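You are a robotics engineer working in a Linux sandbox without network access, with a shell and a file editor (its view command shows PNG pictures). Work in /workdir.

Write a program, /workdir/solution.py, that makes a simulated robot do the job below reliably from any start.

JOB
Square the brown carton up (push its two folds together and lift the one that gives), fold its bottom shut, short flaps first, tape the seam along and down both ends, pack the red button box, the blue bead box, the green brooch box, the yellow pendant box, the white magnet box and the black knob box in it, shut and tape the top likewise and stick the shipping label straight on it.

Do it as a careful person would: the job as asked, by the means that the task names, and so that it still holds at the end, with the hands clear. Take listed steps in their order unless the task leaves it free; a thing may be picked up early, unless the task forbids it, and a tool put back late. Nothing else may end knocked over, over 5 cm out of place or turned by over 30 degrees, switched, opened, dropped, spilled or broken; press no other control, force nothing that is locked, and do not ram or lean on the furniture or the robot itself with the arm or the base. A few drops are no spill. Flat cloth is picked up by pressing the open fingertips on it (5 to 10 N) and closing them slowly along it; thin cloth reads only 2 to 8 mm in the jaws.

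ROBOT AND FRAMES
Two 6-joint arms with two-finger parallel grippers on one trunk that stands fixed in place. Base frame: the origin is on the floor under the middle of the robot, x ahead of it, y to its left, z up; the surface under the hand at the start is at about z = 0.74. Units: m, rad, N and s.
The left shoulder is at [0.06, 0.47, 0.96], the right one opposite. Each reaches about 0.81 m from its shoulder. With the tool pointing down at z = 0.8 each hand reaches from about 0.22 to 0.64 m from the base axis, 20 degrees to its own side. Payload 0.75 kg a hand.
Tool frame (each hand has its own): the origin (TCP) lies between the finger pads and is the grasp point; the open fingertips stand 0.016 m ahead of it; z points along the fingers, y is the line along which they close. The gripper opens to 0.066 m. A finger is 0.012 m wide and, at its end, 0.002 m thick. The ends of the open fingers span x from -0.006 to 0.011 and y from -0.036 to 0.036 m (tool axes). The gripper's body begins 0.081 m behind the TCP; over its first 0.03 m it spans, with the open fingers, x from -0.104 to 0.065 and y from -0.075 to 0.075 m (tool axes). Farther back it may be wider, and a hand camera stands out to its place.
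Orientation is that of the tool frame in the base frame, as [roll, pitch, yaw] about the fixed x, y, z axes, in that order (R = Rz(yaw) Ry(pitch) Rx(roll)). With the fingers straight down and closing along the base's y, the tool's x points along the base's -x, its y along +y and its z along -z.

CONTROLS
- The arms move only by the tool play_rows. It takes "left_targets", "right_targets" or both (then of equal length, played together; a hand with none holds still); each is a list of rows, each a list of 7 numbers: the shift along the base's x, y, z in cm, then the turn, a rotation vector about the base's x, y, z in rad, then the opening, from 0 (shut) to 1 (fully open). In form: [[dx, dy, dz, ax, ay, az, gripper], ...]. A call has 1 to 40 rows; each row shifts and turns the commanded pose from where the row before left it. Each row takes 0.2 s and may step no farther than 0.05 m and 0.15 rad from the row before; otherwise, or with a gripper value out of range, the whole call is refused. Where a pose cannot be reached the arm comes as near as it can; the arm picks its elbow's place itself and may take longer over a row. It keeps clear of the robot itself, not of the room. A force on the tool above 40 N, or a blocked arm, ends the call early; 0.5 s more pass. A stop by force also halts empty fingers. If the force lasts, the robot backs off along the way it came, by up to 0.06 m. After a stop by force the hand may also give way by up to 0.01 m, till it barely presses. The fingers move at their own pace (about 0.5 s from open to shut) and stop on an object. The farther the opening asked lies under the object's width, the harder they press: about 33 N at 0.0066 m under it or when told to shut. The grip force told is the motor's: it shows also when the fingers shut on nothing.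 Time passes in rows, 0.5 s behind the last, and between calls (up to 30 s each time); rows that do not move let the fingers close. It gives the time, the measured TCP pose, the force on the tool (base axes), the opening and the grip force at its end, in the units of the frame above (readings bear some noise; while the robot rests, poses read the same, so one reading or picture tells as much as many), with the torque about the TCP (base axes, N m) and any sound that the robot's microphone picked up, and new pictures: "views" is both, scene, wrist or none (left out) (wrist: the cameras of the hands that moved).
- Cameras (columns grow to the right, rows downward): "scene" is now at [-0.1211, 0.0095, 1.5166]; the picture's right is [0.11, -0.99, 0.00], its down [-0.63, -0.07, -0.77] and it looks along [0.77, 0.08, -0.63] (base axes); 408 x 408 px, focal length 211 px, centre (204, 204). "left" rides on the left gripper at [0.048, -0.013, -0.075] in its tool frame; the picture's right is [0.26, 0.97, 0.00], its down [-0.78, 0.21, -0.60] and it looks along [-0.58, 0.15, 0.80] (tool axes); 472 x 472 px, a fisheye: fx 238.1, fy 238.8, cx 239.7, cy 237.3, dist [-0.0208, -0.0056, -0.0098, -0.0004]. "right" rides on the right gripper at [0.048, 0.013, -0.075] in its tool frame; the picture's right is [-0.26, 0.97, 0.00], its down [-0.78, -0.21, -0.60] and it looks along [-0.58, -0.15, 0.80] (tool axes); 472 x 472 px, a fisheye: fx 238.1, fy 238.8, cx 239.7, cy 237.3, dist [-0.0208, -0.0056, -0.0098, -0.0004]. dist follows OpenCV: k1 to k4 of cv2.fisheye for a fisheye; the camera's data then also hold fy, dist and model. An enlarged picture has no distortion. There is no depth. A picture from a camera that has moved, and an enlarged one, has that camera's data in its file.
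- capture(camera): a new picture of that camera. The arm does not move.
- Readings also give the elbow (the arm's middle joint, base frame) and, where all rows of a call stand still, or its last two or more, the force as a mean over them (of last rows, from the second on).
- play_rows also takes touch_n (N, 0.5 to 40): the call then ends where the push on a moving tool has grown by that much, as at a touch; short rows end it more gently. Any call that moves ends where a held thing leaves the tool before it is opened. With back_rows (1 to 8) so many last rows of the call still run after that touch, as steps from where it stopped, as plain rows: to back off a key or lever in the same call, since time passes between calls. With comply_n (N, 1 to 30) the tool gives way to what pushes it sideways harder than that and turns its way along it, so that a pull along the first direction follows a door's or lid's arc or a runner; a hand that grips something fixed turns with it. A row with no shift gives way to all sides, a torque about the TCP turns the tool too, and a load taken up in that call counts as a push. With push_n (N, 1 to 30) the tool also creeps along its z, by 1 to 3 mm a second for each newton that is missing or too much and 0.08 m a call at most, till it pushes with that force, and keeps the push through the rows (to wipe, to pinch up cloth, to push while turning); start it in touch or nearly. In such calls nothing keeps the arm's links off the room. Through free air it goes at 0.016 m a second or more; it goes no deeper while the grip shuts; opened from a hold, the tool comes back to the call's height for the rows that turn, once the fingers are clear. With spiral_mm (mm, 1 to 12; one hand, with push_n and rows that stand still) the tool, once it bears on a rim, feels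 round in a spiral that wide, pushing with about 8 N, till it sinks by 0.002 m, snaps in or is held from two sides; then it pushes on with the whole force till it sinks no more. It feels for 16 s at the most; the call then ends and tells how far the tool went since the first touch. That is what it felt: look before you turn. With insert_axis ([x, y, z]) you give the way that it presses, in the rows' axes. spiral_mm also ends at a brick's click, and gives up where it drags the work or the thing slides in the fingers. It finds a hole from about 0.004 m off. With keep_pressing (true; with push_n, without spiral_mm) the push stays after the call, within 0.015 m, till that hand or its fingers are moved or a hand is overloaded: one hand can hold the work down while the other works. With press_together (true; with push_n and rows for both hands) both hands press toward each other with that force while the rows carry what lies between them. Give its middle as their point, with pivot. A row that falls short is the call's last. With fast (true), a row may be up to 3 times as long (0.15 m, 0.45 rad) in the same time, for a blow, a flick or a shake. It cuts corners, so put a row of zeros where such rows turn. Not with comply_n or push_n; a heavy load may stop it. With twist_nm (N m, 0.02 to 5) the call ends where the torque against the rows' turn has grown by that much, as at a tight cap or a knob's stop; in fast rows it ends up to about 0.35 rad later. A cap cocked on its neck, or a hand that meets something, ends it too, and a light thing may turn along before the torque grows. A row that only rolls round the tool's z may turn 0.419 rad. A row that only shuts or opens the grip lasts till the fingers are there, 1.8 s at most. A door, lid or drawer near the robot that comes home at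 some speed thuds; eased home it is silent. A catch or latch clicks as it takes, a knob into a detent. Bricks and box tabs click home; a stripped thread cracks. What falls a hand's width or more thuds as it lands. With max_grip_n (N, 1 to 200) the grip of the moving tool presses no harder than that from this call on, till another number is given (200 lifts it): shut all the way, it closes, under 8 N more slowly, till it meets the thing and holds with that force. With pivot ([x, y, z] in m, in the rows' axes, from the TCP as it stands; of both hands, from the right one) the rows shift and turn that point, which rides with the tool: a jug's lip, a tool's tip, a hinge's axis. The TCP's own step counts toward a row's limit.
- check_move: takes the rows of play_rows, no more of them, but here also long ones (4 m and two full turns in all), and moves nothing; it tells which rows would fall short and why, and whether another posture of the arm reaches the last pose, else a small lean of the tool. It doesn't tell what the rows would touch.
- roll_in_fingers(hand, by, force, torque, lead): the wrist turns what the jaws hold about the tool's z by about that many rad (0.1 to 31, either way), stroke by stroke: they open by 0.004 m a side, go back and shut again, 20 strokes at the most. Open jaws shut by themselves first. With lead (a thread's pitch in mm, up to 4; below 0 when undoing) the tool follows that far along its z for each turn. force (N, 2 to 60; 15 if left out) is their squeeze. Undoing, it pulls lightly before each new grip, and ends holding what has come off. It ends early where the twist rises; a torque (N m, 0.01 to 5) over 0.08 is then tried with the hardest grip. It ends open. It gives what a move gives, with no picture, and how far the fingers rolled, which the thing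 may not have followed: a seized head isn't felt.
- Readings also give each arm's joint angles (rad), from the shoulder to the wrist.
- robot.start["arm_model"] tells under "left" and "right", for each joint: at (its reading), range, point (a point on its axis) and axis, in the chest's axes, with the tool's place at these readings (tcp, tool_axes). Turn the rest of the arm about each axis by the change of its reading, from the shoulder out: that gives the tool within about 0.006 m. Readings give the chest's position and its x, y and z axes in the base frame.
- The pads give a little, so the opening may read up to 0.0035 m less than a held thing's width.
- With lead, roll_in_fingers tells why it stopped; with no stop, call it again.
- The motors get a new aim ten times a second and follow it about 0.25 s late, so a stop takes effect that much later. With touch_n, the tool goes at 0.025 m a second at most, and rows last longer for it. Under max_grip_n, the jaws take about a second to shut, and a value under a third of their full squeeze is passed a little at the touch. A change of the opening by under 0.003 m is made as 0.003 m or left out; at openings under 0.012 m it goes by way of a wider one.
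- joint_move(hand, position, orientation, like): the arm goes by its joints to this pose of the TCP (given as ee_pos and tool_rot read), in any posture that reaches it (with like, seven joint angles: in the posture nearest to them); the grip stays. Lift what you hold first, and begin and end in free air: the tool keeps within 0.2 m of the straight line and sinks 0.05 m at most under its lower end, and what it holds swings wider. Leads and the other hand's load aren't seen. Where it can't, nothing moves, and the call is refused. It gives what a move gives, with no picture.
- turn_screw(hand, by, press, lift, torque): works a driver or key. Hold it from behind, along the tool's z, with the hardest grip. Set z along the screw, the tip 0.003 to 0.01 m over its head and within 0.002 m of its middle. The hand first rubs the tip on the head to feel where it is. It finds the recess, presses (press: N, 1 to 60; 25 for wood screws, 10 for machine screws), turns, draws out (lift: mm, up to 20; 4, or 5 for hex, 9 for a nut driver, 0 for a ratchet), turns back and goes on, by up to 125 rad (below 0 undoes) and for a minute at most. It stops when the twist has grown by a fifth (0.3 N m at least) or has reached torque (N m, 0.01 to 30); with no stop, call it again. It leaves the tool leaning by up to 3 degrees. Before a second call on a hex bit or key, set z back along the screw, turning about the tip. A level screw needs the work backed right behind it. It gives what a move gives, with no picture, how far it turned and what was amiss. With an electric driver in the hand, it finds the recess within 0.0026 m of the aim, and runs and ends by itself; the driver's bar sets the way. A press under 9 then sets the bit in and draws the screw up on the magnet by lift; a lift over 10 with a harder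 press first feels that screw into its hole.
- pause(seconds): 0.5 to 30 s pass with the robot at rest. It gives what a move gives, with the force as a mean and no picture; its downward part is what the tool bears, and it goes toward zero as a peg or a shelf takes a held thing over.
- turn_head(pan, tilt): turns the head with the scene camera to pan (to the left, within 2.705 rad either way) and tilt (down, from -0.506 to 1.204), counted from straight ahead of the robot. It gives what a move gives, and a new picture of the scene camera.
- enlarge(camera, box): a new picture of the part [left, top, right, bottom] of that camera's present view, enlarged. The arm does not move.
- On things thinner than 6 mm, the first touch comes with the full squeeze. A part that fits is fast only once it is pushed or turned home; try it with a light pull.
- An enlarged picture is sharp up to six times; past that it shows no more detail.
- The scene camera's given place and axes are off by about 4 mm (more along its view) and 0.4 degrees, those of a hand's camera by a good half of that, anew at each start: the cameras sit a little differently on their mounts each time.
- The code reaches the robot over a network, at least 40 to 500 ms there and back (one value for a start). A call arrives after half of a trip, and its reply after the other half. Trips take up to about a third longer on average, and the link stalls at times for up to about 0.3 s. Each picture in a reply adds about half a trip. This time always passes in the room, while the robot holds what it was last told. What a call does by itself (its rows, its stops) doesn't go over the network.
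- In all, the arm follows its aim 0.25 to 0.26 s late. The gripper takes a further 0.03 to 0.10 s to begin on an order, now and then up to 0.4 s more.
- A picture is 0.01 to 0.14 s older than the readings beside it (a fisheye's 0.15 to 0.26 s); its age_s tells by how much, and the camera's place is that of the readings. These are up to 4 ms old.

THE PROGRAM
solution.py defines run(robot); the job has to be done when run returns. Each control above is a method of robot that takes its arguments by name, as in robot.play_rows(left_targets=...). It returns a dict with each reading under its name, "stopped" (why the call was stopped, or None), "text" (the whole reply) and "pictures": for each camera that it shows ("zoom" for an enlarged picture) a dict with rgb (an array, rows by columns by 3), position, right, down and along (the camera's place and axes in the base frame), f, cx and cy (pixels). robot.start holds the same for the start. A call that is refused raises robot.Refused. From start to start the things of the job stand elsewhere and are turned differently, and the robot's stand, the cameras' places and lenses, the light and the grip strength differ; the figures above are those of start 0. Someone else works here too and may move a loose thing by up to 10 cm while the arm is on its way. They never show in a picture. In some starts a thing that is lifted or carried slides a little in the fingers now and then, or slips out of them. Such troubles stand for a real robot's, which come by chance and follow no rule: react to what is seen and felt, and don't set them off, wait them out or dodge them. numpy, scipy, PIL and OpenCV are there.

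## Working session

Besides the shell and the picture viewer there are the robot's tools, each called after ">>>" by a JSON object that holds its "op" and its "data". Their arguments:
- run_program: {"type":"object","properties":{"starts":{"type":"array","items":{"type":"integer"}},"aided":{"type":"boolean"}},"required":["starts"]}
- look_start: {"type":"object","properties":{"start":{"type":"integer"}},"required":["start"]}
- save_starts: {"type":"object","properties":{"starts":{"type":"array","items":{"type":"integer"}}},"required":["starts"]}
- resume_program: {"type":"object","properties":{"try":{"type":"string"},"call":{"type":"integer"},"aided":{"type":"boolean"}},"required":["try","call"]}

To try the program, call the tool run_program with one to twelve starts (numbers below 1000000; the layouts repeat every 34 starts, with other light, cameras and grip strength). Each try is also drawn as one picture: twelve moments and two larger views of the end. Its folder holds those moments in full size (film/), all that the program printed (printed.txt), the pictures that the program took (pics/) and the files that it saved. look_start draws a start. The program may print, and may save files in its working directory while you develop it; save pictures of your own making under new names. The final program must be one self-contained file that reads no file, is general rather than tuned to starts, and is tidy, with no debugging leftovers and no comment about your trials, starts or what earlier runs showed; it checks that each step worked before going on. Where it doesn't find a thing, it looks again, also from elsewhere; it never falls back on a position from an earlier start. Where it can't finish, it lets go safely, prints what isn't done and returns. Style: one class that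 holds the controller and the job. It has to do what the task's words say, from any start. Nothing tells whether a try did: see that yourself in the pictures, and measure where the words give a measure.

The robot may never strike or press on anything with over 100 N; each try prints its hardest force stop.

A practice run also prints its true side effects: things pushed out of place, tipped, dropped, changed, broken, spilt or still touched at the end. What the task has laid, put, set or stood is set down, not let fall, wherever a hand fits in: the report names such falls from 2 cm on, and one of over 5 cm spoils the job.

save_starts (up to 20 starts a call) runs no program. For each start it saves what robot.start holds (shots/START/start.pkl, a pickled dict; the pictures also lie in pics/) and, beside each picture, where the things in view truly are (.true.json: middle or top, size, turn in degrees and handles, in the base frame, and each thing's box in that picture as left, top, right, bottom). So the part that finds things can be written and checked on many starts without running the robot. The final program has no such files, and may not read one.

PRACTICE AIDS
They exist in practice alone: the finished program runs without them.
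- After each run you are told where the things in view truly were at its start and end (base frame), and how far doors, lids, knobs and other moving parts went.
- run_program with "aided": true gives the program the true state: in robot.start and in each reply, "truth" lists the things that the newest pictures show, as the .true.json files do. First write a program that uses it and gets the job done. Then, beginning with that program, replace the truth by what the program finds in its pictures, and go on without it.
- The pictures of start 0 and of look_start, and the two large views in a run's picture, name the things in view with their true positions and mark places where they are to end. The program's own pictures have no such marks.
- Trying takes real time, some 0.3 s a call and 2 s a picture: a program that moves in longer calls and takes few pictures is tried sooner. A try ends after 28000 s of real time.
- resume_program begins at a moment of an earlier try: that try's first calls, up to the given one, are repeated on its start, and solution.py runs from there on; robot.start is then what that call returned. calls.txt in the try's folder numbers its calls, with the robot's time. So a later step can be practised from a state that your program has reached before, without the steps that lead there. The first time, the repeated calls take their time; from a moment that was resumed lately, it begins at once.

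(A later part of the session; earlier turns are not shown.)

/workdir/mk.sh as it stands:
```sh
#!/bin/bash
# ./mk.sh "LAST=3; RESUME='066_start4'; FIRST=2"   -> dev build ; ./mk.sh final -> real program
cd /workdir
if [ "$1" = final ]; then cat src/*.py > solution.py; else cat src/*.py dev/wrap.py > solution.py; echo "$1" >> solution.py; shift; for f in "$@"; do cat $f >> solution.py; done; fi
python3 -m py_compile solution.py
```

>>> {"op": "run_program", "data": {"starts": [214,222,231,232,243,217,224], "aided": true}}

```text
start 214: the program ran to its end; ended at 1279 s after 611 calls; force stops 0; side effects: none; picture: runs/109_start214/film.png
truly, at the start (base frame, m): brown carton middle [0.434, 0.072, 0.742], turned -94.0 degrees; red button box middle [0.337, 0.368, 0.769], turned -85.0 degrees; brown carton inside top [0.392, 0.075, 0.818], turned -94.0 degrees; blue bead box middle [0.34, 0.274, 0.769], turned -92.0 degrees; green brooch box middle [0.427, 0.371, 0.769], turned -87.0 degrees; yellow pendant box middle [0.43, 0.277, 0.769], turned -85.0 degrees; white magnet box middle [0.517, 0.374, 0.769], turned -92.0 degrees; black knob box middle [0.52, 0.28, 0.769], turned -87.0 degrees; shipping label middle [0.449, -0.414, 0.827], turned -88.0 degrees; brown carton back bottom flap middle [0.338, -0.071, 0.751], turned to 0.0 degrees (shut 90.0, open 0.0); brown carton front bottom flap middle [0.348, 0.078, 0.742], turned to 0.0 degrees (shut 90.0, open 0.0); brown carton back wall middle [0.424, -0.077, 0.751], turned to 178.0 degrees (shut 90.0, open 0.0); brown carton left bottom flap middle [0.354, 0.108, 0.748], turned to 0.0 degrees (shut 90.0, open 0.0); brown carton left wall middle [0.436, 0.102, 0.748], turned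 to 2.0 degrees (shut 90.0, open 0.0); brown carton back top flap middle [0.51, -0.083, 0.751], turned to 0.0 degrees (shut 90.0, open 0.0); order board middle [0.429, 0.324, 0.746], turned -88.0 degrees
truly, at the end (base frame, m): brown carton middle [0.473, 0.047, 0.79], turned -39.0 degrees; black knob box middle [0.401, -0.043, 0.76], turned -130.0 degrees; shipping label middle [0.409, -0.033, 0.84], turned -129.0 degrees; red tape gun middle [0.452, -0.27, 0.781], turned 2.0 degrees; brown carton back top flap middle [0.403, -0.045, 0.838], turned to 90.3 degrees (shut 90.0, open 0.0); order board middle [0.429, 0.324, 0.746], turned -88.0 degrees; brown carton right top flap middle [0.479, -0.058, 0.834], turned to 89.9 degrees (shut 90.0, open 0.0); brown carton back wall middle [0.379, -0.074, 0.79], turned to 91.6 degrees (shut 90.0, open 0.0); tape board middle [0.452, -0.342, 0.746], turned -88.0 degrees; label feeder middle [0.475, -0.414, 0.789], turned -88.0 degrees; brown carton right wall middle [0.509, -0.081, 0.79], turned to 88.4 degrees (shut 90.0, open 0.0); brown carton left top flap middle [0.374, 0.031, 0.834], turned to 89.9 degrees (shut 90.0, open 0.0); brown carton front top flap middle [0.449, 0.017, 0.838], turned to 90.3 degrees (shut 90.0, open 0.0); brown carton left wall middle [0.343, 0.054, 0.79], turned to 88.4 degrees (shut 90.0, open 0.0)
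truly, parts that move: brown carton back bottom flap turns from 90 (shut) to 0 (open) degrees: 0 at the start, -1.7 to 90.3 on the way, 90 at the end; brown carton front bottom flap turns from 90 (shut) to 0 (open) degrees: 0 at the start, 0 to 90.3 on the way, 90 at the end; brown carton back wall turns from 90 (shut) to 0 (open) degrees: 178 at the start, 45 to 178 on the way, 91.6 at the end; brown carton left bottom flap turns from 90 (shut) to 0 (open) degrees: 0 at the start, 0 to 107.8 on the way, 89.7 at the end; brown carton left wall turns from 90 (shut) to 0 (open) degrees: 2 at the start, 2 to 135 on the way, 88.4 at the end; brown carton back top flap turns from 90 (shut) to 0 (open) degrees: 0 at the start, -67.3 to 90.3 on the way, 90.3 at the end; brown carton left top flap turns from 90 (shut) to 0 (open) degrees: 0 at the start, 0 to 108 on the way, 89.9 at the end; brown carton front top flap turns from 90 (shut) to 0 (open) degrees: 0 at the start, -72.6 to 90.3 on the way, 90.3 at the end
t419 MISPLACE 2 [ 443 -270  781] fit 0.0
t793 SLIDE [ 459 -298  781]
t827 STOP fetch_gun:1555/travel stopped in row 6 (right hand): the held thing left the tool; the commanded pose is now the [ 0.65  0.15  2.27 -1.03  0.39 -1.63]
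t827 RETRY stopped in row 6 (right hand): the held thing left the tool; the commanded pose is now the ['lay_tape:1697', 'fetch_gun:1555']
t1140 RETRY the right hand cannot reach [ 0.36 -0.1   0.82] ['inspect:2310', 'shift_carton:1453']
t1172 RETRY the right hand cannot reach [ 0.36 -0.1   0.82] ['inspect:2310', 'shift_carton:1453']
t1202 RETRY the right hand cannot reach [ 0.36 -0.1   0.82] ['inspect:2310', 'shift_carton:1453']
t1233 RETRY the right hand cannot reach [ 0.36 -0.1   0.82] ['inspect:2310', 'shift_carton:1453']
t1263 RETRY the right hand cannot reach [ 0.36 -0.1   0.82] ['inspect:2310', 'shift_carton:1453']
t1279 FAILED 25 RuntimeError('the right hand cannot reach [ 0.36 -0.1   0.82]') ['inspect:2310', 'shift_carton:1453', 'push_both:906', 'push:900'] upr [426 -13] phi141 th92 f[90 90 90 90] tilt[1 1 1] age16

start 222: the program ran to its end; ended at 1155 s after 560 calls; force stops 0; side effects: none; picture: runs/109_start222/film.png
truly, at the start (base frame, m): brown carton middle [0.39, -0.022, 0.742], turned -69.0 degrees; red button box middle [0.359, 0.305, 0.769], turned -88.0 degrees; brown carton inside top [0.351, -0.037, 0.818], turned -69.0 degrees; blue bead box middle [0.357, 0.211, 0.769], turned -95.0 degrees; green brooch box middle [0.449, 0.304, 0.769], turned -90.0 degrees; yellow pendant box middle [0.447, 0.21, 0.769], turned -88.0 degrees; white magnet box middle [0.538, 0.302, 0.769], turned -95.0 degrees; black knob box middle [0.537, 0.208, 0.769], turned -90.0 degrees; shipping label middle [0.449, -0.525, 0.827], turned -85.0 degrees; brown carton left bottom flap middle [0.302, -0.023, 0.748], turned to 0.0 degrees (shut 90.0, open 0.0); brown carton left wall middle [0.38, 0.006, 0.748], turned to 2.0 degrees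 (shut 90.0, open 0.0); brown carton front bottom flap middle [0.31, -0.053, 0.742], turned to 0.0 degrees (shut 90.0, open 0.0); brown carton back bottom flap middle [0.363, -0.193, 0.751], turned to 0.0 degrees (shut 90.0, open 0.0); brown carton back wall middle [0.443, -0.162, 0.751], turned to 178.0 degrees (shut 90.0, open 0.0); brown carton left top flap middle [0.457, 0.035, 0.748], turned to 0.0 degrees (shut 90.0, open 0.0); brown carton front top flap middle [0.471, 0.008, 0.742], turned to 0.0 degrees (shut 90.0, open 0.0)
truly, at the end (base frame, m): brown carton middle [0.474, 0.043, 0.79], turned -40.0 degrees; black knob box middle [0.4, -0.05, 0.76], turned -129.0 degrees; shipping label middle [0.411, -0.028, 0.84], turned -124.0 degrees; brown carton back top flap middle [0.403, -0.049, 0.838], turned to 90.3 degrees (shut 90.0, open 0.0); order board middle [0.448, 0.257, 0.746], turned -91.0 degrees; brown carton right top flap middle [0.479, -0.063, 0.834], turned to 90.0 degrees (shut 90.0, open 0.0); red tape gun middle [0.445, -0.383, 0.781], turned -3.0 degrees; brown carton back wall middle [0.379, -0.078, 0.79], turned to 91.7 degrees (shut 90.0, open 0.0); brown carton right wall middle [0.509, -0.086, 0.79], turned to 88.3 degrees (shut 90.0, open 0.0); brown carton left top flap middle [0.374, 0.027, 0.834], turned to 90.0 degrees (shut 90.0, open 0.0); brown carton front top flap middle [0.45, 0.013, 0.838], turned to 90.2 degrees (shut 90.0, open 0.0); brown carton left wall middle [0.344, 0.05, 0.79], turned to 88.3 degrees (shut 90.0, open 0.0); tape board middle [0.447, -0.452, 0.746], turned -85.0 degrees; label feeder middle [0.474, -0.522, 0.789], turned -85.0 degrees; orange t-shirt middle [0.659, 0.471, 0.775], its own corners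 (two of the hem, then the upper outer ends) [[0.579, 0.476, 0.742], [0.656, 0.495, 0.741], [0.676, 0.371, 0.741], [0.599, 0.543, 0.743]], the middle of its top edge [0.752, 0.419, 0.742], 18% lying open; carton leaflet middle [0.732, -0.046, 0.873], turned -88.0 degrees
truly, parts that move: brown carton left bottom flap turns from 90 (shut) to 0 (open) degrees: 0 at the start, 0 to 107.8 on the way, 89.7 at the end; brown carton left wall turns from 90 (shut) to 0 (open) degrees: 2 at the start, 2 to 135 on the way, 88.3 at the end; brown carton front bottom flap turns from 90 (shut) to 0 (open) degrees: 0 at the start, 0 to 90.3 on the way, 90 at the end; brown carton back bottom flap turns from 90 (shut) to 0 (open) degrees: 0 at the start, -1.6 to 90.3 on the way, 90 at the end; brown carton back wall turns from 90 (shut) to 0 (open) degrees: 178 at the start, 45 to 178 on the way, 91.7 at the end; brown carton left top flap turns from 90 (shut) to 0 (open) degrees: 0 at the start, 0 to 108.8 on the way, 90 at the end; brown carton front top flap turns from 90 (shut) to 0 (open) degrees: 0 at the start, -67.9 to 90.3 on the way, 90.2 at the end; brown carton back top flap turns from 90 (shut) to 0 (open) degrees: 0 at the start, -72.2 to 90.3 on the way, 90.3 at the end
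t412 MISPLACE 0 [ 437 -382  781] fit 1.0
t773 SLIDE [ 432 -425  781]
t1022 RETRY the right hand cannot reach [ 0.36 -0.1   0.82] ['inspect:2310', 'shift_carton:1453']
t1052 RETRY the right hand cannot reach [ 0.36 -0.1   0.82] ['inspect:2310', 'shift_carton:1453']
t1081 RETRY the right hand cannot reach [ 0.36 -0.1   0.82] ['inspect:2310', 'shift_carton:1453']
t1110 RETRY the right hand cannot reach [ 0.36 -0.1   0.82] ['inspect:2310', 'shift_carton:1453']
t1140 RETRY the right hand cannot reach [ 0.36 -0.1   0.82] ['inspect:2310', 'shift_carton:1453']
t1155 FAILED 25 RuntimeError('the right hand cannot reach [ 0.36 -0.1   0.82]') ['inspect:2310', 'shift_carton:1453', 'push_both:906', 'push:900'] upr [426 -18] phi140 th92 f[90 90 90 90] tilt[0 1 1] age15

start 231: the program ran to its end; ended at 1773 s after 831 calls; force stops 0; side effects: none; picture: runs/109_start231/film.png
truly, at the start (base frame, m): red button box middle [0.358, 0.467, 0.769], turned -83.0 degrees; brown carton inside top [0.377, 0.174, 0.818], turned -82.0 degrees; blue bead box middle [0.365, 0.373, 0.769], turned -90.0 degrees; green brooch box middle [0.448, 0.473, 0.769], turned -85.0 degrees; yellow pendant box middle [0.455, 0.379, 0.769], turned -83.0 degrees; white magnet box middle [0.538, 0.479, 0.769], turned -90.0 degrees; black knob box middle [0.544, 0.386, 0.769], turned -85.0 degrees; shipping label middle [0.433, -0.317, 0.827], turned -88.0 degrees; brown carton back bottom flap middle [0.353, 0.019, 0.751], turned to 0.0 degrees (shut 90.0, open 0.0); brown carton back wall middle [0.439, 0.031, 0.751], turned to 178.0 degrees (shut 90.0, open 0.0); brown carton front bottom flap middle [0.334, 0.168, 0.742], turned to 0.0 degrees (shut 90.0, open 0.0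); brown carton left bottom flap middle [0.333, 0.198, 0.748], turned to 0.0 degrees (shut 90.0, open 0.0); red tape gun middle [0.431, -0.169, 0.781], turned 2.0 degrees; brown carton left wall middle [0.415, 0.209, 0.748], turned to 2.0 degrees (shut 90.0, open 0.0); brown carton back top flap middle [0.524, 0.042, 0.751], turned to 0.0 degrees (shut 90.0, open 0.0); brown carton front top flap middle [0.505, 0.19, 0.742], turned to 0.0 degrees (shut 90.0, open 0.0)
truly, at the end (base frame, m): brown carton middle [0.465, -0.033, 0.79], turned -141.0 degrees; white magnet box middle [0.33, 0.008, 0.764], turned 122.0 degrees; black knob box middle [0.388, 0.06, 0.76], turned 129.0 degrees; shipping label middle [0.401, 0.043, 0.84], turned 129.0 degrees; order board middle [0.452, 0.432, 0.746], turned -88.0 degrees; label feeder middle [0.459, -0.317, 0.789], turned -87.0 degrees
truly, parts that move: brown carton back bottom flap turns from 90 (shut) to 0 (open) degrees: 0 at the start, -1.6 to 90.3 on the way, 90 at the end; brown carton back wall turns from 90 (shut) to 0 (open) degrees: 178 at the start, 45 to 178 on the way, 91.6 at the end; brown carton front bottom flap turns from 90 (shut) to 0 (open) degrees: 0 at the start, -0.1 to 90.3 on the way, 90 at the end; brown carton left bottom flap turns from 90 (shut) to 0 (open) degrees: 0 at the start, 0 to 109.2 on the way, 89.7 at the end; brown carton left wall turns from 90 (shut) to 0 (open) degrees: 2 at the start, 2 to 135 on the way, 88.4 at the end; brown carton back top flap turns from 90 (shut) to 0 (open) degrees: 0 at the start, -61.1 to 90.3 on the way, 90.2 at the end; brown carton front top flap turns from 90 (shut) to 0 (open) degrees: 0 at the start, -74.9 to 90.3 on the way, 90.2 at the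 end; brown carton left top flap turns from 90 (shut) to 0 (open) degrees: 0 at the start, 0 to 109.1 on the way, 89.9 at the end
t464 RETRY the far flap does not stay over the short flaps ['shut_end:1471', 'fold_flaps:1414']
t623 RETRY the long flaps do not fold ['shut_end:1485']
t830 MISPLACE 1 [ 432 -168  781] fit 0.7
t1014 RETRY the green brooch box is not in the hand ['pack_box:1919', 'fetch_box:1888']
t1296 SLIDE [ 451 -207  781]
t1434 RETRY the tape does not cover the seam and both ends ['lay_tape:1739']
t1772 END upr [416  28] phi40 th92 f[90 90 90 90] tilt-1 age99 real 2263

start 232: the program ran to its end; ended at 1374 s after 600 calls; force stops 0; side effects: none; picture: runs/109_start232/film.png
truly, at the start (base frame, m): brown carton middle [0.439, 0.154, 0.742], turned -80.0 degrees; red button box middle [0.372, 0.448, 0.769], turned -87.0 degrees; brown carton inside top [0.397, 0.147, 0.818], turned -80.0 degrees; blue bead box middle [0.372, 0.354, 0.769], turned -94.0 degrees; green brooch box middle [0.462, 0.448, 0.769], turned -89.0 degrees; yellow pendant box middle [0.462, 0.354, 0.769], turned -87.0 degrees; white magnet box middle [0.552, 0.447, 0.769], turned -94.0 degrees; black knob box middle [0.552, 0.353, 0.769], turned -89.0 degrees; shipping label middle [0.436, -0.341, 0.827], turned -89.0 degrees; brown carton back bottom flap middle [0.381, -0.009, 0.751], turned to 0.0 degrees (shut 90.0, open 0.0); brown carton front bottom flap middle [0.354, 0.139, 0.742], turned to 0.0 degrees (shut 90.0, open 0.0); brown carton left bottom flap middle [0.352, 0.169, 0.748], turned to 0.0 degrees (shut 90.0, open 0.0); brown carton back wall middle [0.466, 0.007, 0.751], turned to 178.0 degrees (shut 90.0, open 0.0); brown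 carton left wall middle [0.433, 0.184, 0.748], turned to 2.0 degrees (shut 90.0, open 0.0); brown carton back top flap middle [0.551, 0.022, 0.751], turned to 0.0 degrees (shut 90.0, open 0.0); order board middle [0.462, 0.401, 0.746], turned -90.0 degrees
truly, at the end (base frame, m): brown carton middle [0.47, -0.053, 0.79], turned -141.0 degrees; white magnet box middle [0.338, -0.008, 0.764], turned 124.0 degrees; black knob box middle [0.396, 0.036, 0.76], turned 129.0 degrees; shipping label middle [0.407, 0.024, 0.84], turned 132.0 degrees; label feeder middle [0.462, -0.342, 0.789], turned -88.0 degrees; order board middle [0.462, 0.4, 0.746], turned -90.0 degrees
truly, parts that move: brown carton back bottom flap turns from 90 (shut) to 0 (open) degrees: 0 at the start, -1.7 to 90.3 on the way, 90 at the end; brown carton front bottom flap turns from 90 (shut) to 0 (open) degrees: 0 at the start, 0 to 90.3 on the way, 90 at the end; brown carton left bottom flap turns from 90 (shut) to 0 (open) degrees: 0 at the start, 0 to 106.6 on the way, 89.7 at the end; brown carton back wall turns from 90 (shut) to 0 (open) degrees: 178 at the start, 45 to 178 on the way, 91.7 at the end; brown carton left wall turns from 90 (shut) to 0 (open) degrees: 2 at the start, 2 to 135 on the way, 88.3 at the end; brown carton back top flap turns from 90 (shut) to 0 (open) degrees: 0 at the start, -65.8 to 90.3 on the way, 90.2 at the end; brown carton left top flap turns from 90 (shut) to 0 (open) degrees: 0 at the start, 0 to 109.4 on the way, 89.9 at the end; brown carton front top flap turns from 90 (shut) to 0 (open) degrees: 0 at the start, -69.3 to 90.3 on the way, 90.2 at the end
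t439 RETRY the tape does not cover the seam and both ends ['lay_tape:1739']
t628 MISPLACE 0 [ 433 -196  781] fit 1.0
t1046 SLIDE [ 429 -237  781]
t1373 END upr [418   5] phi39 th91 f[90 90 90 90] tilt-1 age99 real 1660

start 243: the program ran to its end; ended at 1450 s after 671 calls; force stops 0; side effects: none; picture: runs/109_start243/film.png
truly, at the start (base frame, m): brown carton middle [0.427, 0.058, 0.742], turned -77.0 degrees; red button box middle [0.347, 0.351, 0.769], turned -88.0 degrees; brown carton inside top [0.386, 0.049, 0.818], turned -77.0 degrees; blue bead box middle [0.345, 0.257, 0.769], turned -95.0 degrees; green brooch box middle [0.437, 0.349, 0.769], turned -90.0 degrees; yellow pendant box middle [0.435, 0.255, 0.769], turned -88.0 degrees; white magnet box middle [0.527, 0.347, 0.769], turned -95.0 degrees; black knob box middle [0.525, 0.253, 0.769], turned -90.0 degrees; shipping label middle [0.428, -0.473, 0.827], turned -89.0 degrees; brown carton front bottom flap middle [0.343, 0.038, 0.742], turned to 0.0 degrees (shut 90.0, open 0.0); brown carton left bottom flap middle [0.34, 0.069, 0.748], turned to 0.0 degrees (shut 90.0, open 0.0); brown carton back bottom flap middle [0.378, -0.107, 0.751], turned to 0.0 degrees (shut 90.0, open 0.0); brown carton left wall middle [0.42, 0.088, 0.748], turned to 2.0 degrees (shut 90.0, open 0.0); brown carton back wall middle [0.462, -0.087, 0.751], turned to 178.0 degrees (shut 90.0, open 0.0); brown carton left top flap middle [0.5, 0.107, 0.748], turned to 0.0 degrees (shut 90.0, open 0.0); brown carton front top flap middle [0.511, 0.079, 0.742], turned to 0.0 degrees (shut 90.0, open 0.0)
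truly, at the end (base frame, m): brown carton middle [0.463, 0.052, 0.79], turned -39.0 degrees; black knob box middle [0.393, -0.04, 0.76], turned -128.0 degrees; shipping label middle [0.398, -0.023, 0.84], turned -126.0 degrees; red tape gun middle [0.435, -0.326, 0.781], turned 1.0 degrees; brown carton back top flap middle [0.393, -0.04, 0.838], turned to 90.3 degrees (shut 90.0, open 0.0); order board middle [0.436, 0.302, 0.746], turned -91.0 degrees; brown carton right top flap middle [0.469, -0.052, 0.834], turned to 90.0 degrees (shut 90.0, open 0.0); brown carton back wall middle [0.37, -0.07, 0.79], turned to 91.4 degrees (shut 90.0, open 0.0); brown carton right wall middle [0.5, -0.075, 0.79], turned to 88.6 degrees (shut 90.0, open 0.0); brown carton left top flap middle [0.363, 0.035, 0.834], turned to 90.0 degrees (shut 90.0, open 0.0); tape board middle [0.432, -0.401, 0.746], turned -89.0 degrees; label feeder middle [0.454, -0.473, 0.789], turned -89.0 degrees; brown carton front top flap middle [0.439, 0.023, 0.838], turned to 90.2 degrees (shut 90.0, open 0.0); brown carton left wall middle [0.333, 0.058, 0.79], turned to 88.6 degrees (shut 90.0, open 0.0); carton leaflet middle [0.709, 0.073, 0.873], turned -89.0 degrees; orange t-shirt middle [0.659, 0.521, 0.775], its own corners (two of the hem, then the upper outer ends) [[0.579, 0.526, 0.742], [0.656, 0.545, 0.741], [0.676, 0.422, 0.741], [0.599, 0.593, 0.743]], the middle of its top edge [0.752, 0.469, 0.742], 18% lying open
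truly, parts that move: brown carton front bottom flap turns from 90 (shut) to 0 (open) degrees: 0 at the start, 0 to 90.3 on the way, 90 at the end; brown carton left bottom flap turns from 90 (shut) to 0 (open) degrees: 0 at the start, 0 to 107.3 on the way, 89.7 at the end; brown carton back bottom flap turns from 90 (shut) to 0 (open) degrees: 0 at the start, -1.6 to 90.3 on the way, 90 at the end; brown carton left wall turns from 90 (shut) to 0 (open) degrees: 2 at the start, 2 to 135 on the way, 88.6 at the end; brown carton back wall turns from 90 (shut) to 0 (open) degrees: 178 at the start, 45 to 178 on the way, 91.4 at the end; brown carton left top flap turns from 90 (shut) to 0 (open) degrees: 0 at the start, 0 to 108.3 on the way, 90 at the end; brown carton front top flap turns from 90 (shut) to 0 (open) degrees: 0 at the start, -70.8 to 90.3 on the way, 90.2 at the end; brown carton back top flap turns from 90 (shut) to 0 (open) degrees: 0 at the start, -71.8 to 90.3 on the way, 90.3 at the end
t453 RETRY the tape does not cover the seam and both ends ['lay_tape:1739']
t642 MISPLACE 2 [ 428 -328  781] fit 0.0
t1020 SLIDE [ 446 -361  781]
t1304 RETRY the right hand cannot reach [ 0.36 -0.09  0.82] ['inspect:2310', 'shift_carton:1453']
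t1336 RETRY the right hand cannot reach [ 0.36 -0.09  0.82] ['inspect:2310', 'shift_carton:1453']
t1369 RETRY the right hand cannot reach [ 0.36 -0.09  0.82] ['inspect:2310', 'shift_carton:1453']
t1401 RETRY the right hand cannot reach [ 0.36 -0.09  0.82] ['inspect:2310', 'shift_carton:1453']
t1433 RETRY the right hand cannot reach [ 0.36 -0.09  0.82] ['inspect:2310', 'shift_carton:1453']
t1449 FAILED 25 RuntimeError('the right hand cannot reach [ 0.36 -0.09  0.82]') ['inspect:2310', 'shift_carton:1453', 'push_both:906', 'push:900'] upr [416  -9] phi141 th91 f[90 90 90 90] tilt[1 1 1] age17

start 217: the program ran to its end; ended at 1185 s after 583 calls; force stops 0; side effects: none; picture: runs/109_start217/film.png
truly, at the start (base frame, m): brown carton middle [0.387, 0.061, 0.742], turned -72.0 degrees; red button box middle [0.388, 0.477, 0.769], turned -176.0 degrees; brown carton inside top [0.347, 0.048, 0.818], turned -72.0 degrees; blue bead box middle [0.294, 0.475, 0.769], turned 177.0 degrees; green brooch box middle [0.389, 0.387, 0.769], turned -178.0 degrees; yellow pendant box middle [0.295, 0.385, 0.769], turned -176.0 degrees; white magnet box middle [0.391, 0.297, 0.769], turned 177.0 degrees; black knob box middle [0.297, 0.295, 0.769], turned -178.0 degrees; shipping label middle [0.396, -0.475, 0.827], turned -94.0 degrees; brown carton left bottom flap middle [0.299, 0.065, 0.748], turned to 0.0 degrees (shut 90.0, open 0.0); brown carton front bottom flap middle [0.305, 0.035, 0.742], turned to 0.0 degrees (shut 90.0, open 0.0); brown carton left wall middle [0.378, 0.09, 0.748], turned to 2.0 degrees (shut 90.0, open 0.0); brown carton back bottom flap middle [0.35, -0.108, 0.751], turned to 0.0 degrees (shut 90.0, open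 0.0); brown carton back wall middle [0.432, -0.082, 0.751], turned to 178.0 degrees (shut 90.0, open 0.0); brown carton left top flap middle [0.457, 0.115, 0.748], turned to 0.0 degrees (shut 90.0, open 0.0); brown carton front top flap middle [0.469, 0.087, 0.742], turned to 0.0 degrees (shut 90.0, open 0.0)
truly, at the end (base frame, m): brown carton middle [0.47, 0.043, 0.79], turned -39.0 degrees; black knob box middle [0.399, -0.047, 0.76], turned 141.0 degrees; shipping label middle [0.411, -0.035, 0.84], turned -127.0 degrees; red tape gun middle [0.415, -0.33, 0.781], turned -4.0 degrees; brown carton back top flap middle [0.401, -0.05, 0.838], turned to 90.3 degrees (shut 90.0, open 0.0); brown carton right top flap middle [0.476, -0.063, 0.834], turned to 90.0 degrees (shut 90.0, open 0.0); brown carton back wall middle [0.377, -0.08, 0.79], turned to 92.1 degrees (shut 90.0, open 0.0); order board middle [0.342, 0.386, 0.746], turned -179.0 degrees; brown carton right wall middle [0.506, -0.086, 0.79], turned to 87.9 degrees (shut 90.0, open 0.0); tape board middle [0.406, -0.404, 0.746], turned -94.0 degrees; label feeder middle [0.422, -0.477, 0.789], turned -94.0 degrees; brown carton left top flap middle [0.371, 0.026, 0.834], turned to 90.0 degrees (shut 90.0, open 0.0); brown carton front top flap middle [0.446, 0.013, 0.838], turned to 90.2 degrees (shut 90.0, open 0.0); brown carton left wall middle [0.341, 0.049, 0.79], turned to 87.9 degrees (shut 90.0, open 0.0); orange t-shirt middle [0.609, 0.521, 0.775], its own corners (two of the hem, then the upper outer ends) [[0.529, 0.526, 0.742], [0.606, 0.545, 0.741], [0.626, 0.421, 0.741], [0.549, 0.593, 0.743]], the middle of its top edge [0.702, 0.469, 0.742], 18% lying open
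truly, parts that move: brown carton left bottom flap turns from 90 (shut) to 0 (open) degrees: 0 at the start, 0 to 110.2 on the way, 89.7 at the end; brown carton front bottom flap turns from 90 (shut) to 0 (open) degrees: 0 at the start, 0 to 90.3 on the way, 90 at the end; brown carton left wall turns from 90 (shut) to 0 (open) degrees: 2 at the start, 2 to 135 on the way, 87.9 at the end; brown carton back bottom flap turns from 90 (shut) to 0 (open) degrees: 0 at the start, -1.6 to 90.3 on the way, 90 at the end; brown carton back wall turns from 90 (shut) to 0 (open) degrees: 178 at the start, 45 to 178 on the way, 92.1 at the end; brown carton left top flap turns from 90 (shut) to 0 (open) degrees: 0 at the start, 0 to 108.1 on the way, 90 at the end; brown carton front top flap turns from 90 (shut) to 0 (open) degrees: 0 at the start, -68.2 to 90.3 on the way, 90.2 at the end; brown carton back top flap turns from 90 (shut) to 0 (open) degrees: 0 at the start, -68.1 to 90.3 on the way, 90.3 at the end
t430 MISPLACE 2 [ 406 -329  781] fit 0.0
t804 SLIDE [ 419 -361  781]
t1047 RETRY the right hand cannot reach [ 0.36 -0.1   0.82] ['inspect:2310', 'shift_carton:1453']
t1077 RETRY the right hand cannot reach [ 0.36 -0.1   0.82] ['inspect:2310', 'shift_carton:1453']
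t1108 RETRY the right hand cannot reach [ 0.36 -0.1   0.82] ['inspect:2310', 'shift_carton:1453']
t1139 RETRY the right hand cannot reach [ 0.36 -0.1   0.82] ['inspect:2310', 'shift_carton:1453']
t1170 RETRY the right hand cannot reach [ 0.36 -0.1   0.82] ['inspect:2310', 'shift_carton:1453']
t1185 FAILED 25 RuntimeError('the right hand cannot reach [ 0.36 -0.1   0.82]') ['inspect:2310', 'shift_carton:1453', 'push_both:906', 'push:900'] upr [424 -18] phi141 th92 f[90 90 90 90] tilt[1 1 1] age16

start 224: the program ran to its end; ended at 1516 s after 650 calls; force stops 0; side effects: none; picture: runs/109_start224/film.png
truly, at the start (base frame, m): red button box middle [0.438, 0.283, 0.769], turned -81.0 degrees; brown carton inside top [0.421, -0.019, 0.818], turned -92.0 degrees; blue bead box middle [0.449, 0.189, 0.769], turned -88.0 degrees; green brooch box middle [0.528, 0.292, 0.769], turned -83.0 degrees; yellow pendant box middle [0.538, 0.199, 0.769], turned -81.0 degrees; white magnet box middle [0.617, 0.302, 0.769], turned -88.0 degrees; black knob box middle [0.628, 0.209, 0.769], turned -83.0 degrees; shipping label middle [0.566, -0.523, 0.827], turned -92.0 degrees; brown carton back bottom flap middle [0.372, -0.168, 0.751], turned to 0.0 degrees (shut 90.0, open 0.0); brown carton back wall middle [0.459, -0.17, 0.751], turned to 178.0 degrees (shut 90.0, open 0.0); brown carton front bottom flap middle [0.377, -0.018, 0.742], turned to 0.0 degrees (shut 90.0, open 0.0); brown carton left bottom flap middle [0.382, 0.012, 0.748], turned to 0.0 degrees (shut 90.0, open 0.0); brown carton left wall middle [0.464, 0.009, 0.748], turned to 2.0 degrees (shut 90.0, open 0.0); brown carton back top flap middle [0.545, -0.173, 0.751],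 turned to 0.0 degrees (shut 90.0, open 0.0); brown carton front top flap middle [0.55, -0.023, 0.742], turned to 0.0 degrees (shut 90.0, open 0.0); brown carton left top flap middle [0.547, 0.007, 0.748], turned to 0.0 degrees (shut 90.0, open 0.0)
truly, at the end (base frame, m): brown carton middle [0.469, 0.043, 0.79], turned -39.0 degrees; black knob box middle [0.398, -0.048, 0.76], turned 143.0 degrees; shipping label middle [0.407, -0.036, 0.84], turned -127.0 degrees; brown carton back top flap middle [0.399, -0.049, 0.838], turned to 90.3 degrees (shut 90.0, open 0.0); brown carton right top flap middle [0.475, -0.062, 0.834], turned to 90.0 degrees (shut 90.0, open 0.0); brown carton back wall middle [0.375, -0.078, 0.79], turned to 91.7 degrees (shut 90.0, open 0.0); brown carton right wall middle [0.505, -0.085, 0.79], turned to 88.3 degrees (shut 90.0, open 0.0); order board middle [0.533, 0.246, 0.746], turned -84.0 degrees; brown carton left top flap middle [0.37, 0.027, 0.834], turned to 90.0 degrees (shut 90.0, open 0.0); brown carton front top flap middle [0.445, 0.014, 0.838], turned to 90.3 degrees (shut 90.0, open 0.0); brown carton left wall middle [0.339, 0.05, 0.79], turned to 88.3 degrees (shut 90.0, open 0.0); red tape gun middle [0.578, -0.381, 0.781], turned -6.0 degrees; tape board middle [0.573, -0.451, 0.746], turned -92.0 degrees; label feeder middle [0.592, -0.524, 0.789], turned -92.0 degrees
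truly, parts that move: brown carton back bottom flap turns from 90 (shut) to 0 (open) degrees: 0 at the start, -2 to 90.3 on the way, 90 at the end; brown carton back wall turns from 90 (shut) to 0 (open) degrees: 178 at the start, 45 to 178 on the way, 91.7 at the end; brown carton front bottom flap turns from 90 (shut) to 0 (open) degrees: 0 at the start, -1.5 to 90.3 on the way, 90 at the end; brown carton left bottom flap turns from 90 (shut) to 0 (open) degrees: 0 at the start, 0 to 109.3 on the way, 89.7 at the end; brown carton left wall turns from 90 (shut) to 0 (open) degrees: 2 at the start, 2 to 135 on the way, 88.3 at the end; brown carton back top flap turns from 90 (shut) to 0 (open) degrees: 0 at the start, -70.3 to 90.3 on the way, 90.3 at the end; brown carton front top flap turns from 90 (shut) to 0 (open) degrees: 0 at the start, -65.7 to 90.3 on the way, 90.3 at the end; brown carton left top flap turns from 90 (shut) to 0 (open) degrees: 0 at the start, -0.6 to 106.2 on the way, 90 at the end
t288 RETRY the far flap does not stay over the short flaps ['shut_end:1471', 'fold_flaps:1414']
t424 RETRY the carton does not go to its place ['shut_end:1472', 'shift_carton:1459']
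t650 MISPLACE 1 [ 576 -374  781] fit 0.4
t1079 SLIDE [ 594 -416  781]
t1356 RETRY the right hand cannot reach [ 0.36 -0.1   0.82] ['inspect:2310', 'shift_carton:1453']
t1391 RETRY the right hand cannot reach [ 0.36 -0.1   0.82] ['inspect:2310', 'shift_carton:1453']
t1426 RETRY the right hand cannot reach [ 0.36 -0.1   0.82] ['inspect:2310', 'shift_carton:1453']
t1461 RETRY the right hand cannot reach [ 0.36 -0.1   0.82] ['inspect:2310', 'shift_carton:1453']
t1498 RETRY the right hand cannot reach [ 0.36 -0.1   0.82] ['inspect:2310', 'shift_carton:1453']
t1516 FAILED 25 RuntimeError('the right hand cannot reach [ 0.36 -0.1   0.82]') ['inspect:2310', 'shift_carton:1453', 'push_both:906', 'push:900'] upr [422 -17] phi141 th92 f[90 90 90 90] tilt[1 1 1] age18
```

```bash
cd /workdir && ls runs/109_*/end* && python3 - <<'E'
import cv2,glob,numpy as np
ims=[]
for f in sorted(glob.glob('runs/109_*/end*.png')):
    im=cv2.resize(cv2.imread(f),None,fx=3,fy=3,interpolation=cv2.INTER_CUBIC)
    for k in range(0,11):
        y=(7+k*10)*3; cv2.line(im,(0,y),(14,y),(0,0,255),1); cv2.putText(im,str(k),(16,y+4),0,.4,(0,0,255),1)
    cv2.putText(im,f[14:],(100,14),0,.5,(0,255,255),1)
    ims.append(im)
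while len(ims)%3: ims.append(np.zeros_like(ims[0]))
cv2.imwrite('v.png',np.vstack([np.hstack(ims[i:i+3]) for i in range(0,len(ims),3)]))
E
```

```text
runs/109_start214/end1.png
runs/109_start217/end1.png
runs/109_start222/end1.png
runs/109_start224/end1.png
runs/109_start231/end-1.png
runs/109_start231/end1.png
runs/109_start232/end-1.png
runs/109_start232/end1.png
runs/109_start243/end1.png
```

View /workdir/v.png

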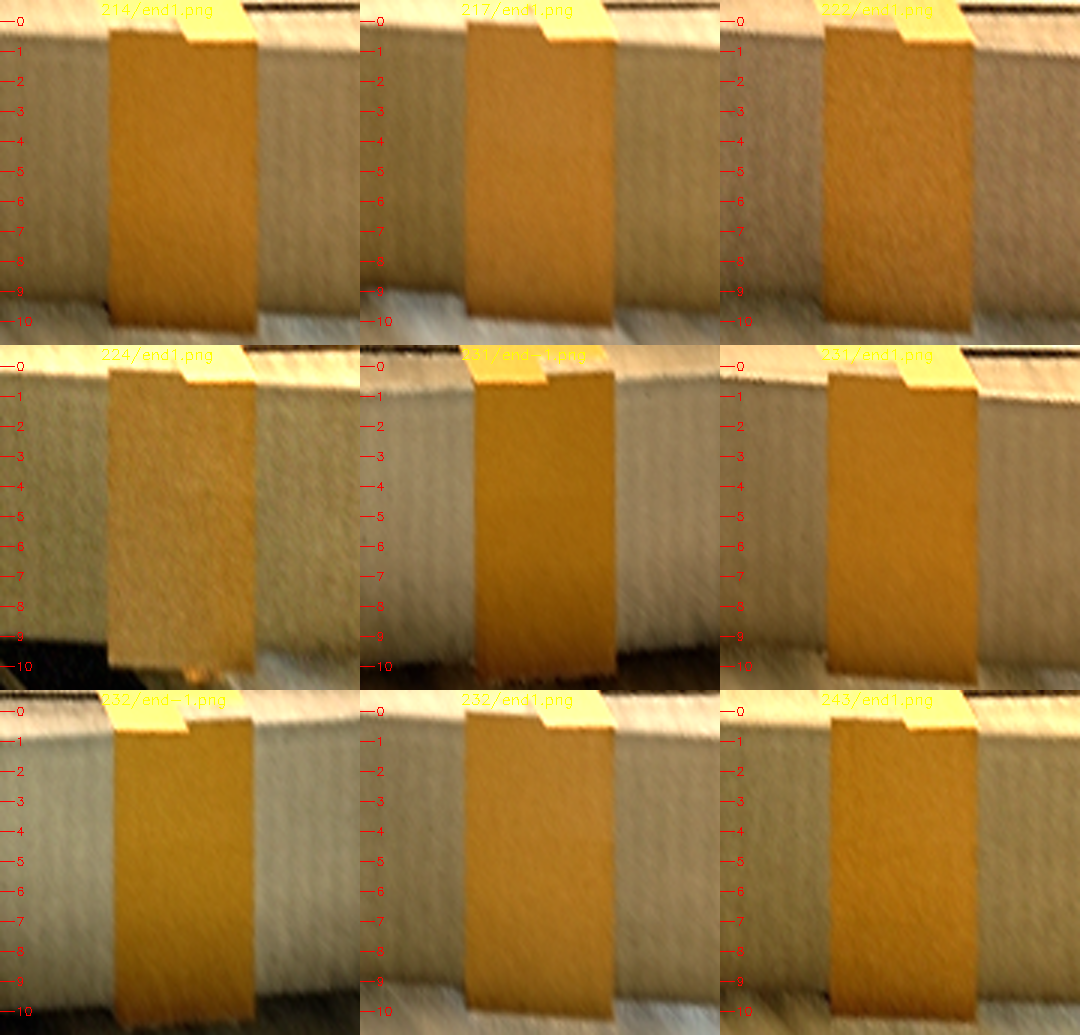

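```bash
cd /workdir && cat dev/fin.py && python3 dev/fin.py 109 && ls runs/109_start232/film | head -20
```

```text
import sys,glob,cv2,numpy as np,os
rows=[]
for run in sorted(glob.glob(f'/workdir/runs/{sys.argv[1]}*'),key=lambda r:int(r.split('start')[-1])):
    P=sorted(glob.glob(run+'/pics/*.png'),key=lambda p:int(os.path.basename(p).split('_')[0]))
    n=lambda p:int(os.path.basename(p).split('_')[0])
    Z=[p for p in P if 'zoom' in p]; L=[p for p in P if 'left' in p and n(p)>120]
    if not L: L=[Z[-1]]
    pick=[[z for z in Z if n(z)<n(L[0])][-5], ([z for z in Z if n(z)>n(L[-1])]+Z[-1:]*2)[1], Z[-1]]
    im=np.hstack([cv2.resize(cv2.imread(p)[c:-c,c:-c],(220,220),interpolation=cv2.INTER_AREA) for p,c in zip(pick,(60,70,5))])
    cv2.putText(im,run.split('start')[-1],(4,16),0,.6,(255,255,255),2); rows.append(im)
if len(rows)%2: rows.append(rows[0]*0)
cv2.imwrite('/workdir/v.png',np.vstack([np.hstack(rows[i:i+2]) for i in range(0,len(rows),2)]))
00_0s.png
01_36s.png
02_105s.png
03_165s.png
04_234s.png
05_333s.png
06_473s.png
07_656s.png
08_900s.png
09_1057s.png
10_1236s.png
11_1374s.png
```

View /workdir/v.png

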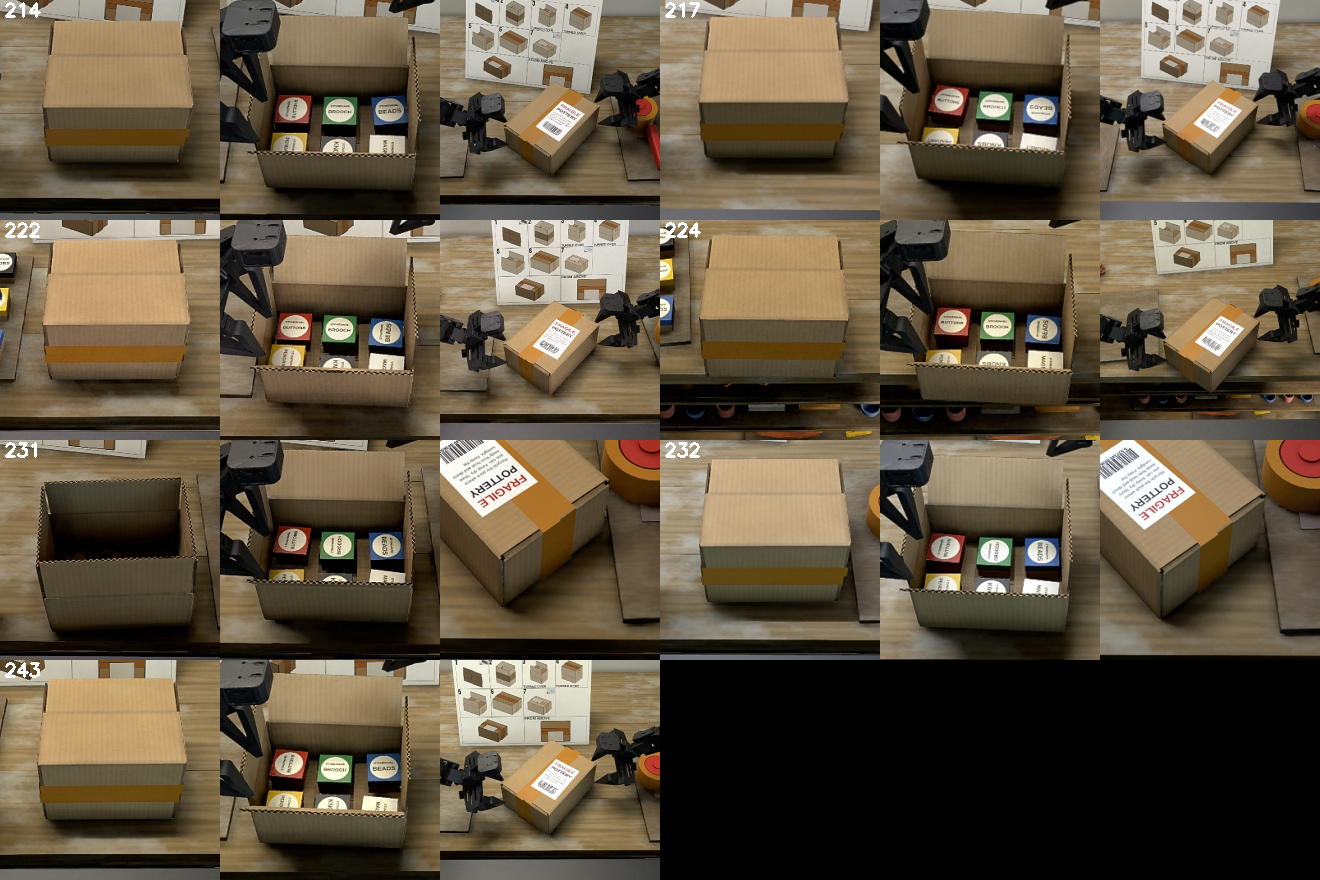

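```bash
cd /workdir && python3 - <<'E'
import cv2,glob,numpy as np,os
ims=[]
for r in ('231','232'):
    P=sorted(glob.glob(f'runs/109_start{r}/pics/*zoom*.png'),key=lambda p:int(os.path.basename(p).split('_')[0]))
    im=cv2.imread(P[-1]); print(P[-1],im.shape); ims.append(cv2.resize(im,(800,800),interpolation=cv2.INTER_CUBIC))
cv2.imwrite('v.png',np.hstack(ims))
E
```

```text
runs/109_start231/pics/887_zoom.png (408, 408, 3)
runs/109_start232/pics/655_zoom.png (408, 408, 3)
```

View /workdir/v.png

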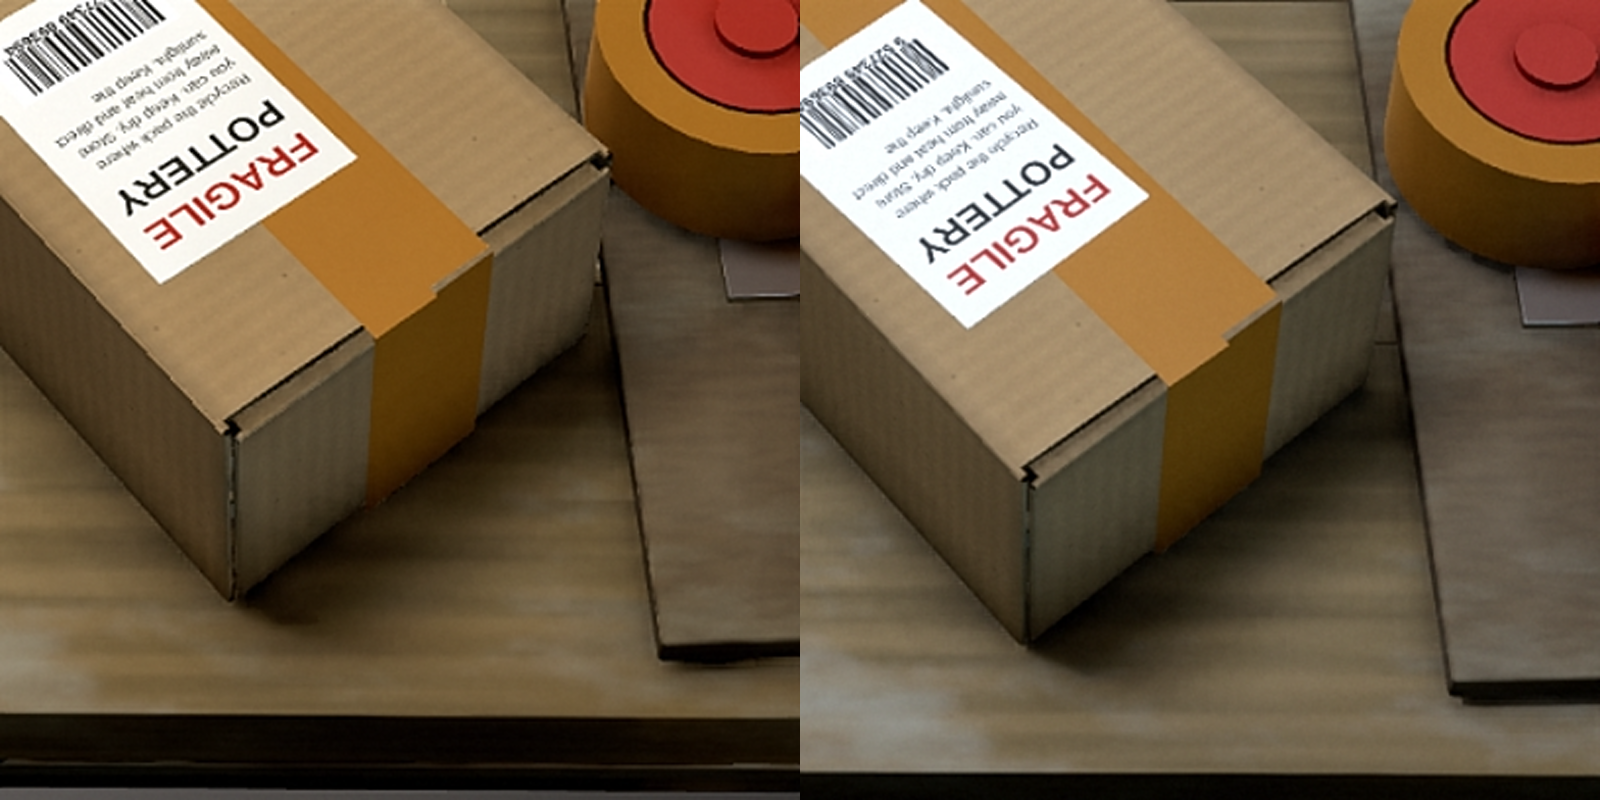

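```bash
cd /workdir && ./mk.sh final && awk 'length>120' solution.py | wc -l && wc -l solution.py && grep -n -E "truth|imwrite|open\(|pickle|np\.load|np\.save" solution.py; grep -n "print(" solution.py; grep -c "^class " solution.py; python3 -m pyflakes solution.py 2>&1 | head; cp solution.py /tmp/final_110.py; rm -rf /tmp/src_110; cp -r src /tmp/src_110
python3 - <<'E'
import ast,re
s=open('/workdir/solution.py').read(); t=ast.parse(s)
names=[n.name for n in ast.walk(t) if isinstance(n,ast.FunctionDef)]+[x.id for n in t.body if isinstance(n,ast.Assign) for tt in n.targets for x in ast.walk(tt) if isinstance(x,ast.Name)]
print('unused:',[n for n in set(names) if len(re.findall(r'\b'+n+r'\b',s))<2])
E
```

```text
0
2096 solution.py
1217:    def crack_open(self, goal, aim_off):
1279:                self.crack_open(goal, aims.pop(0))
1876:                print(f'The {box.name} slipped into the carton and lies there as it fell.')
2090:            print(f'Stopped: {error}. Not done: {"; ".join(name for name, _ in steps)}.')
1
python3.13: No module named pyflakes
unused: ['run', '__init__']
```

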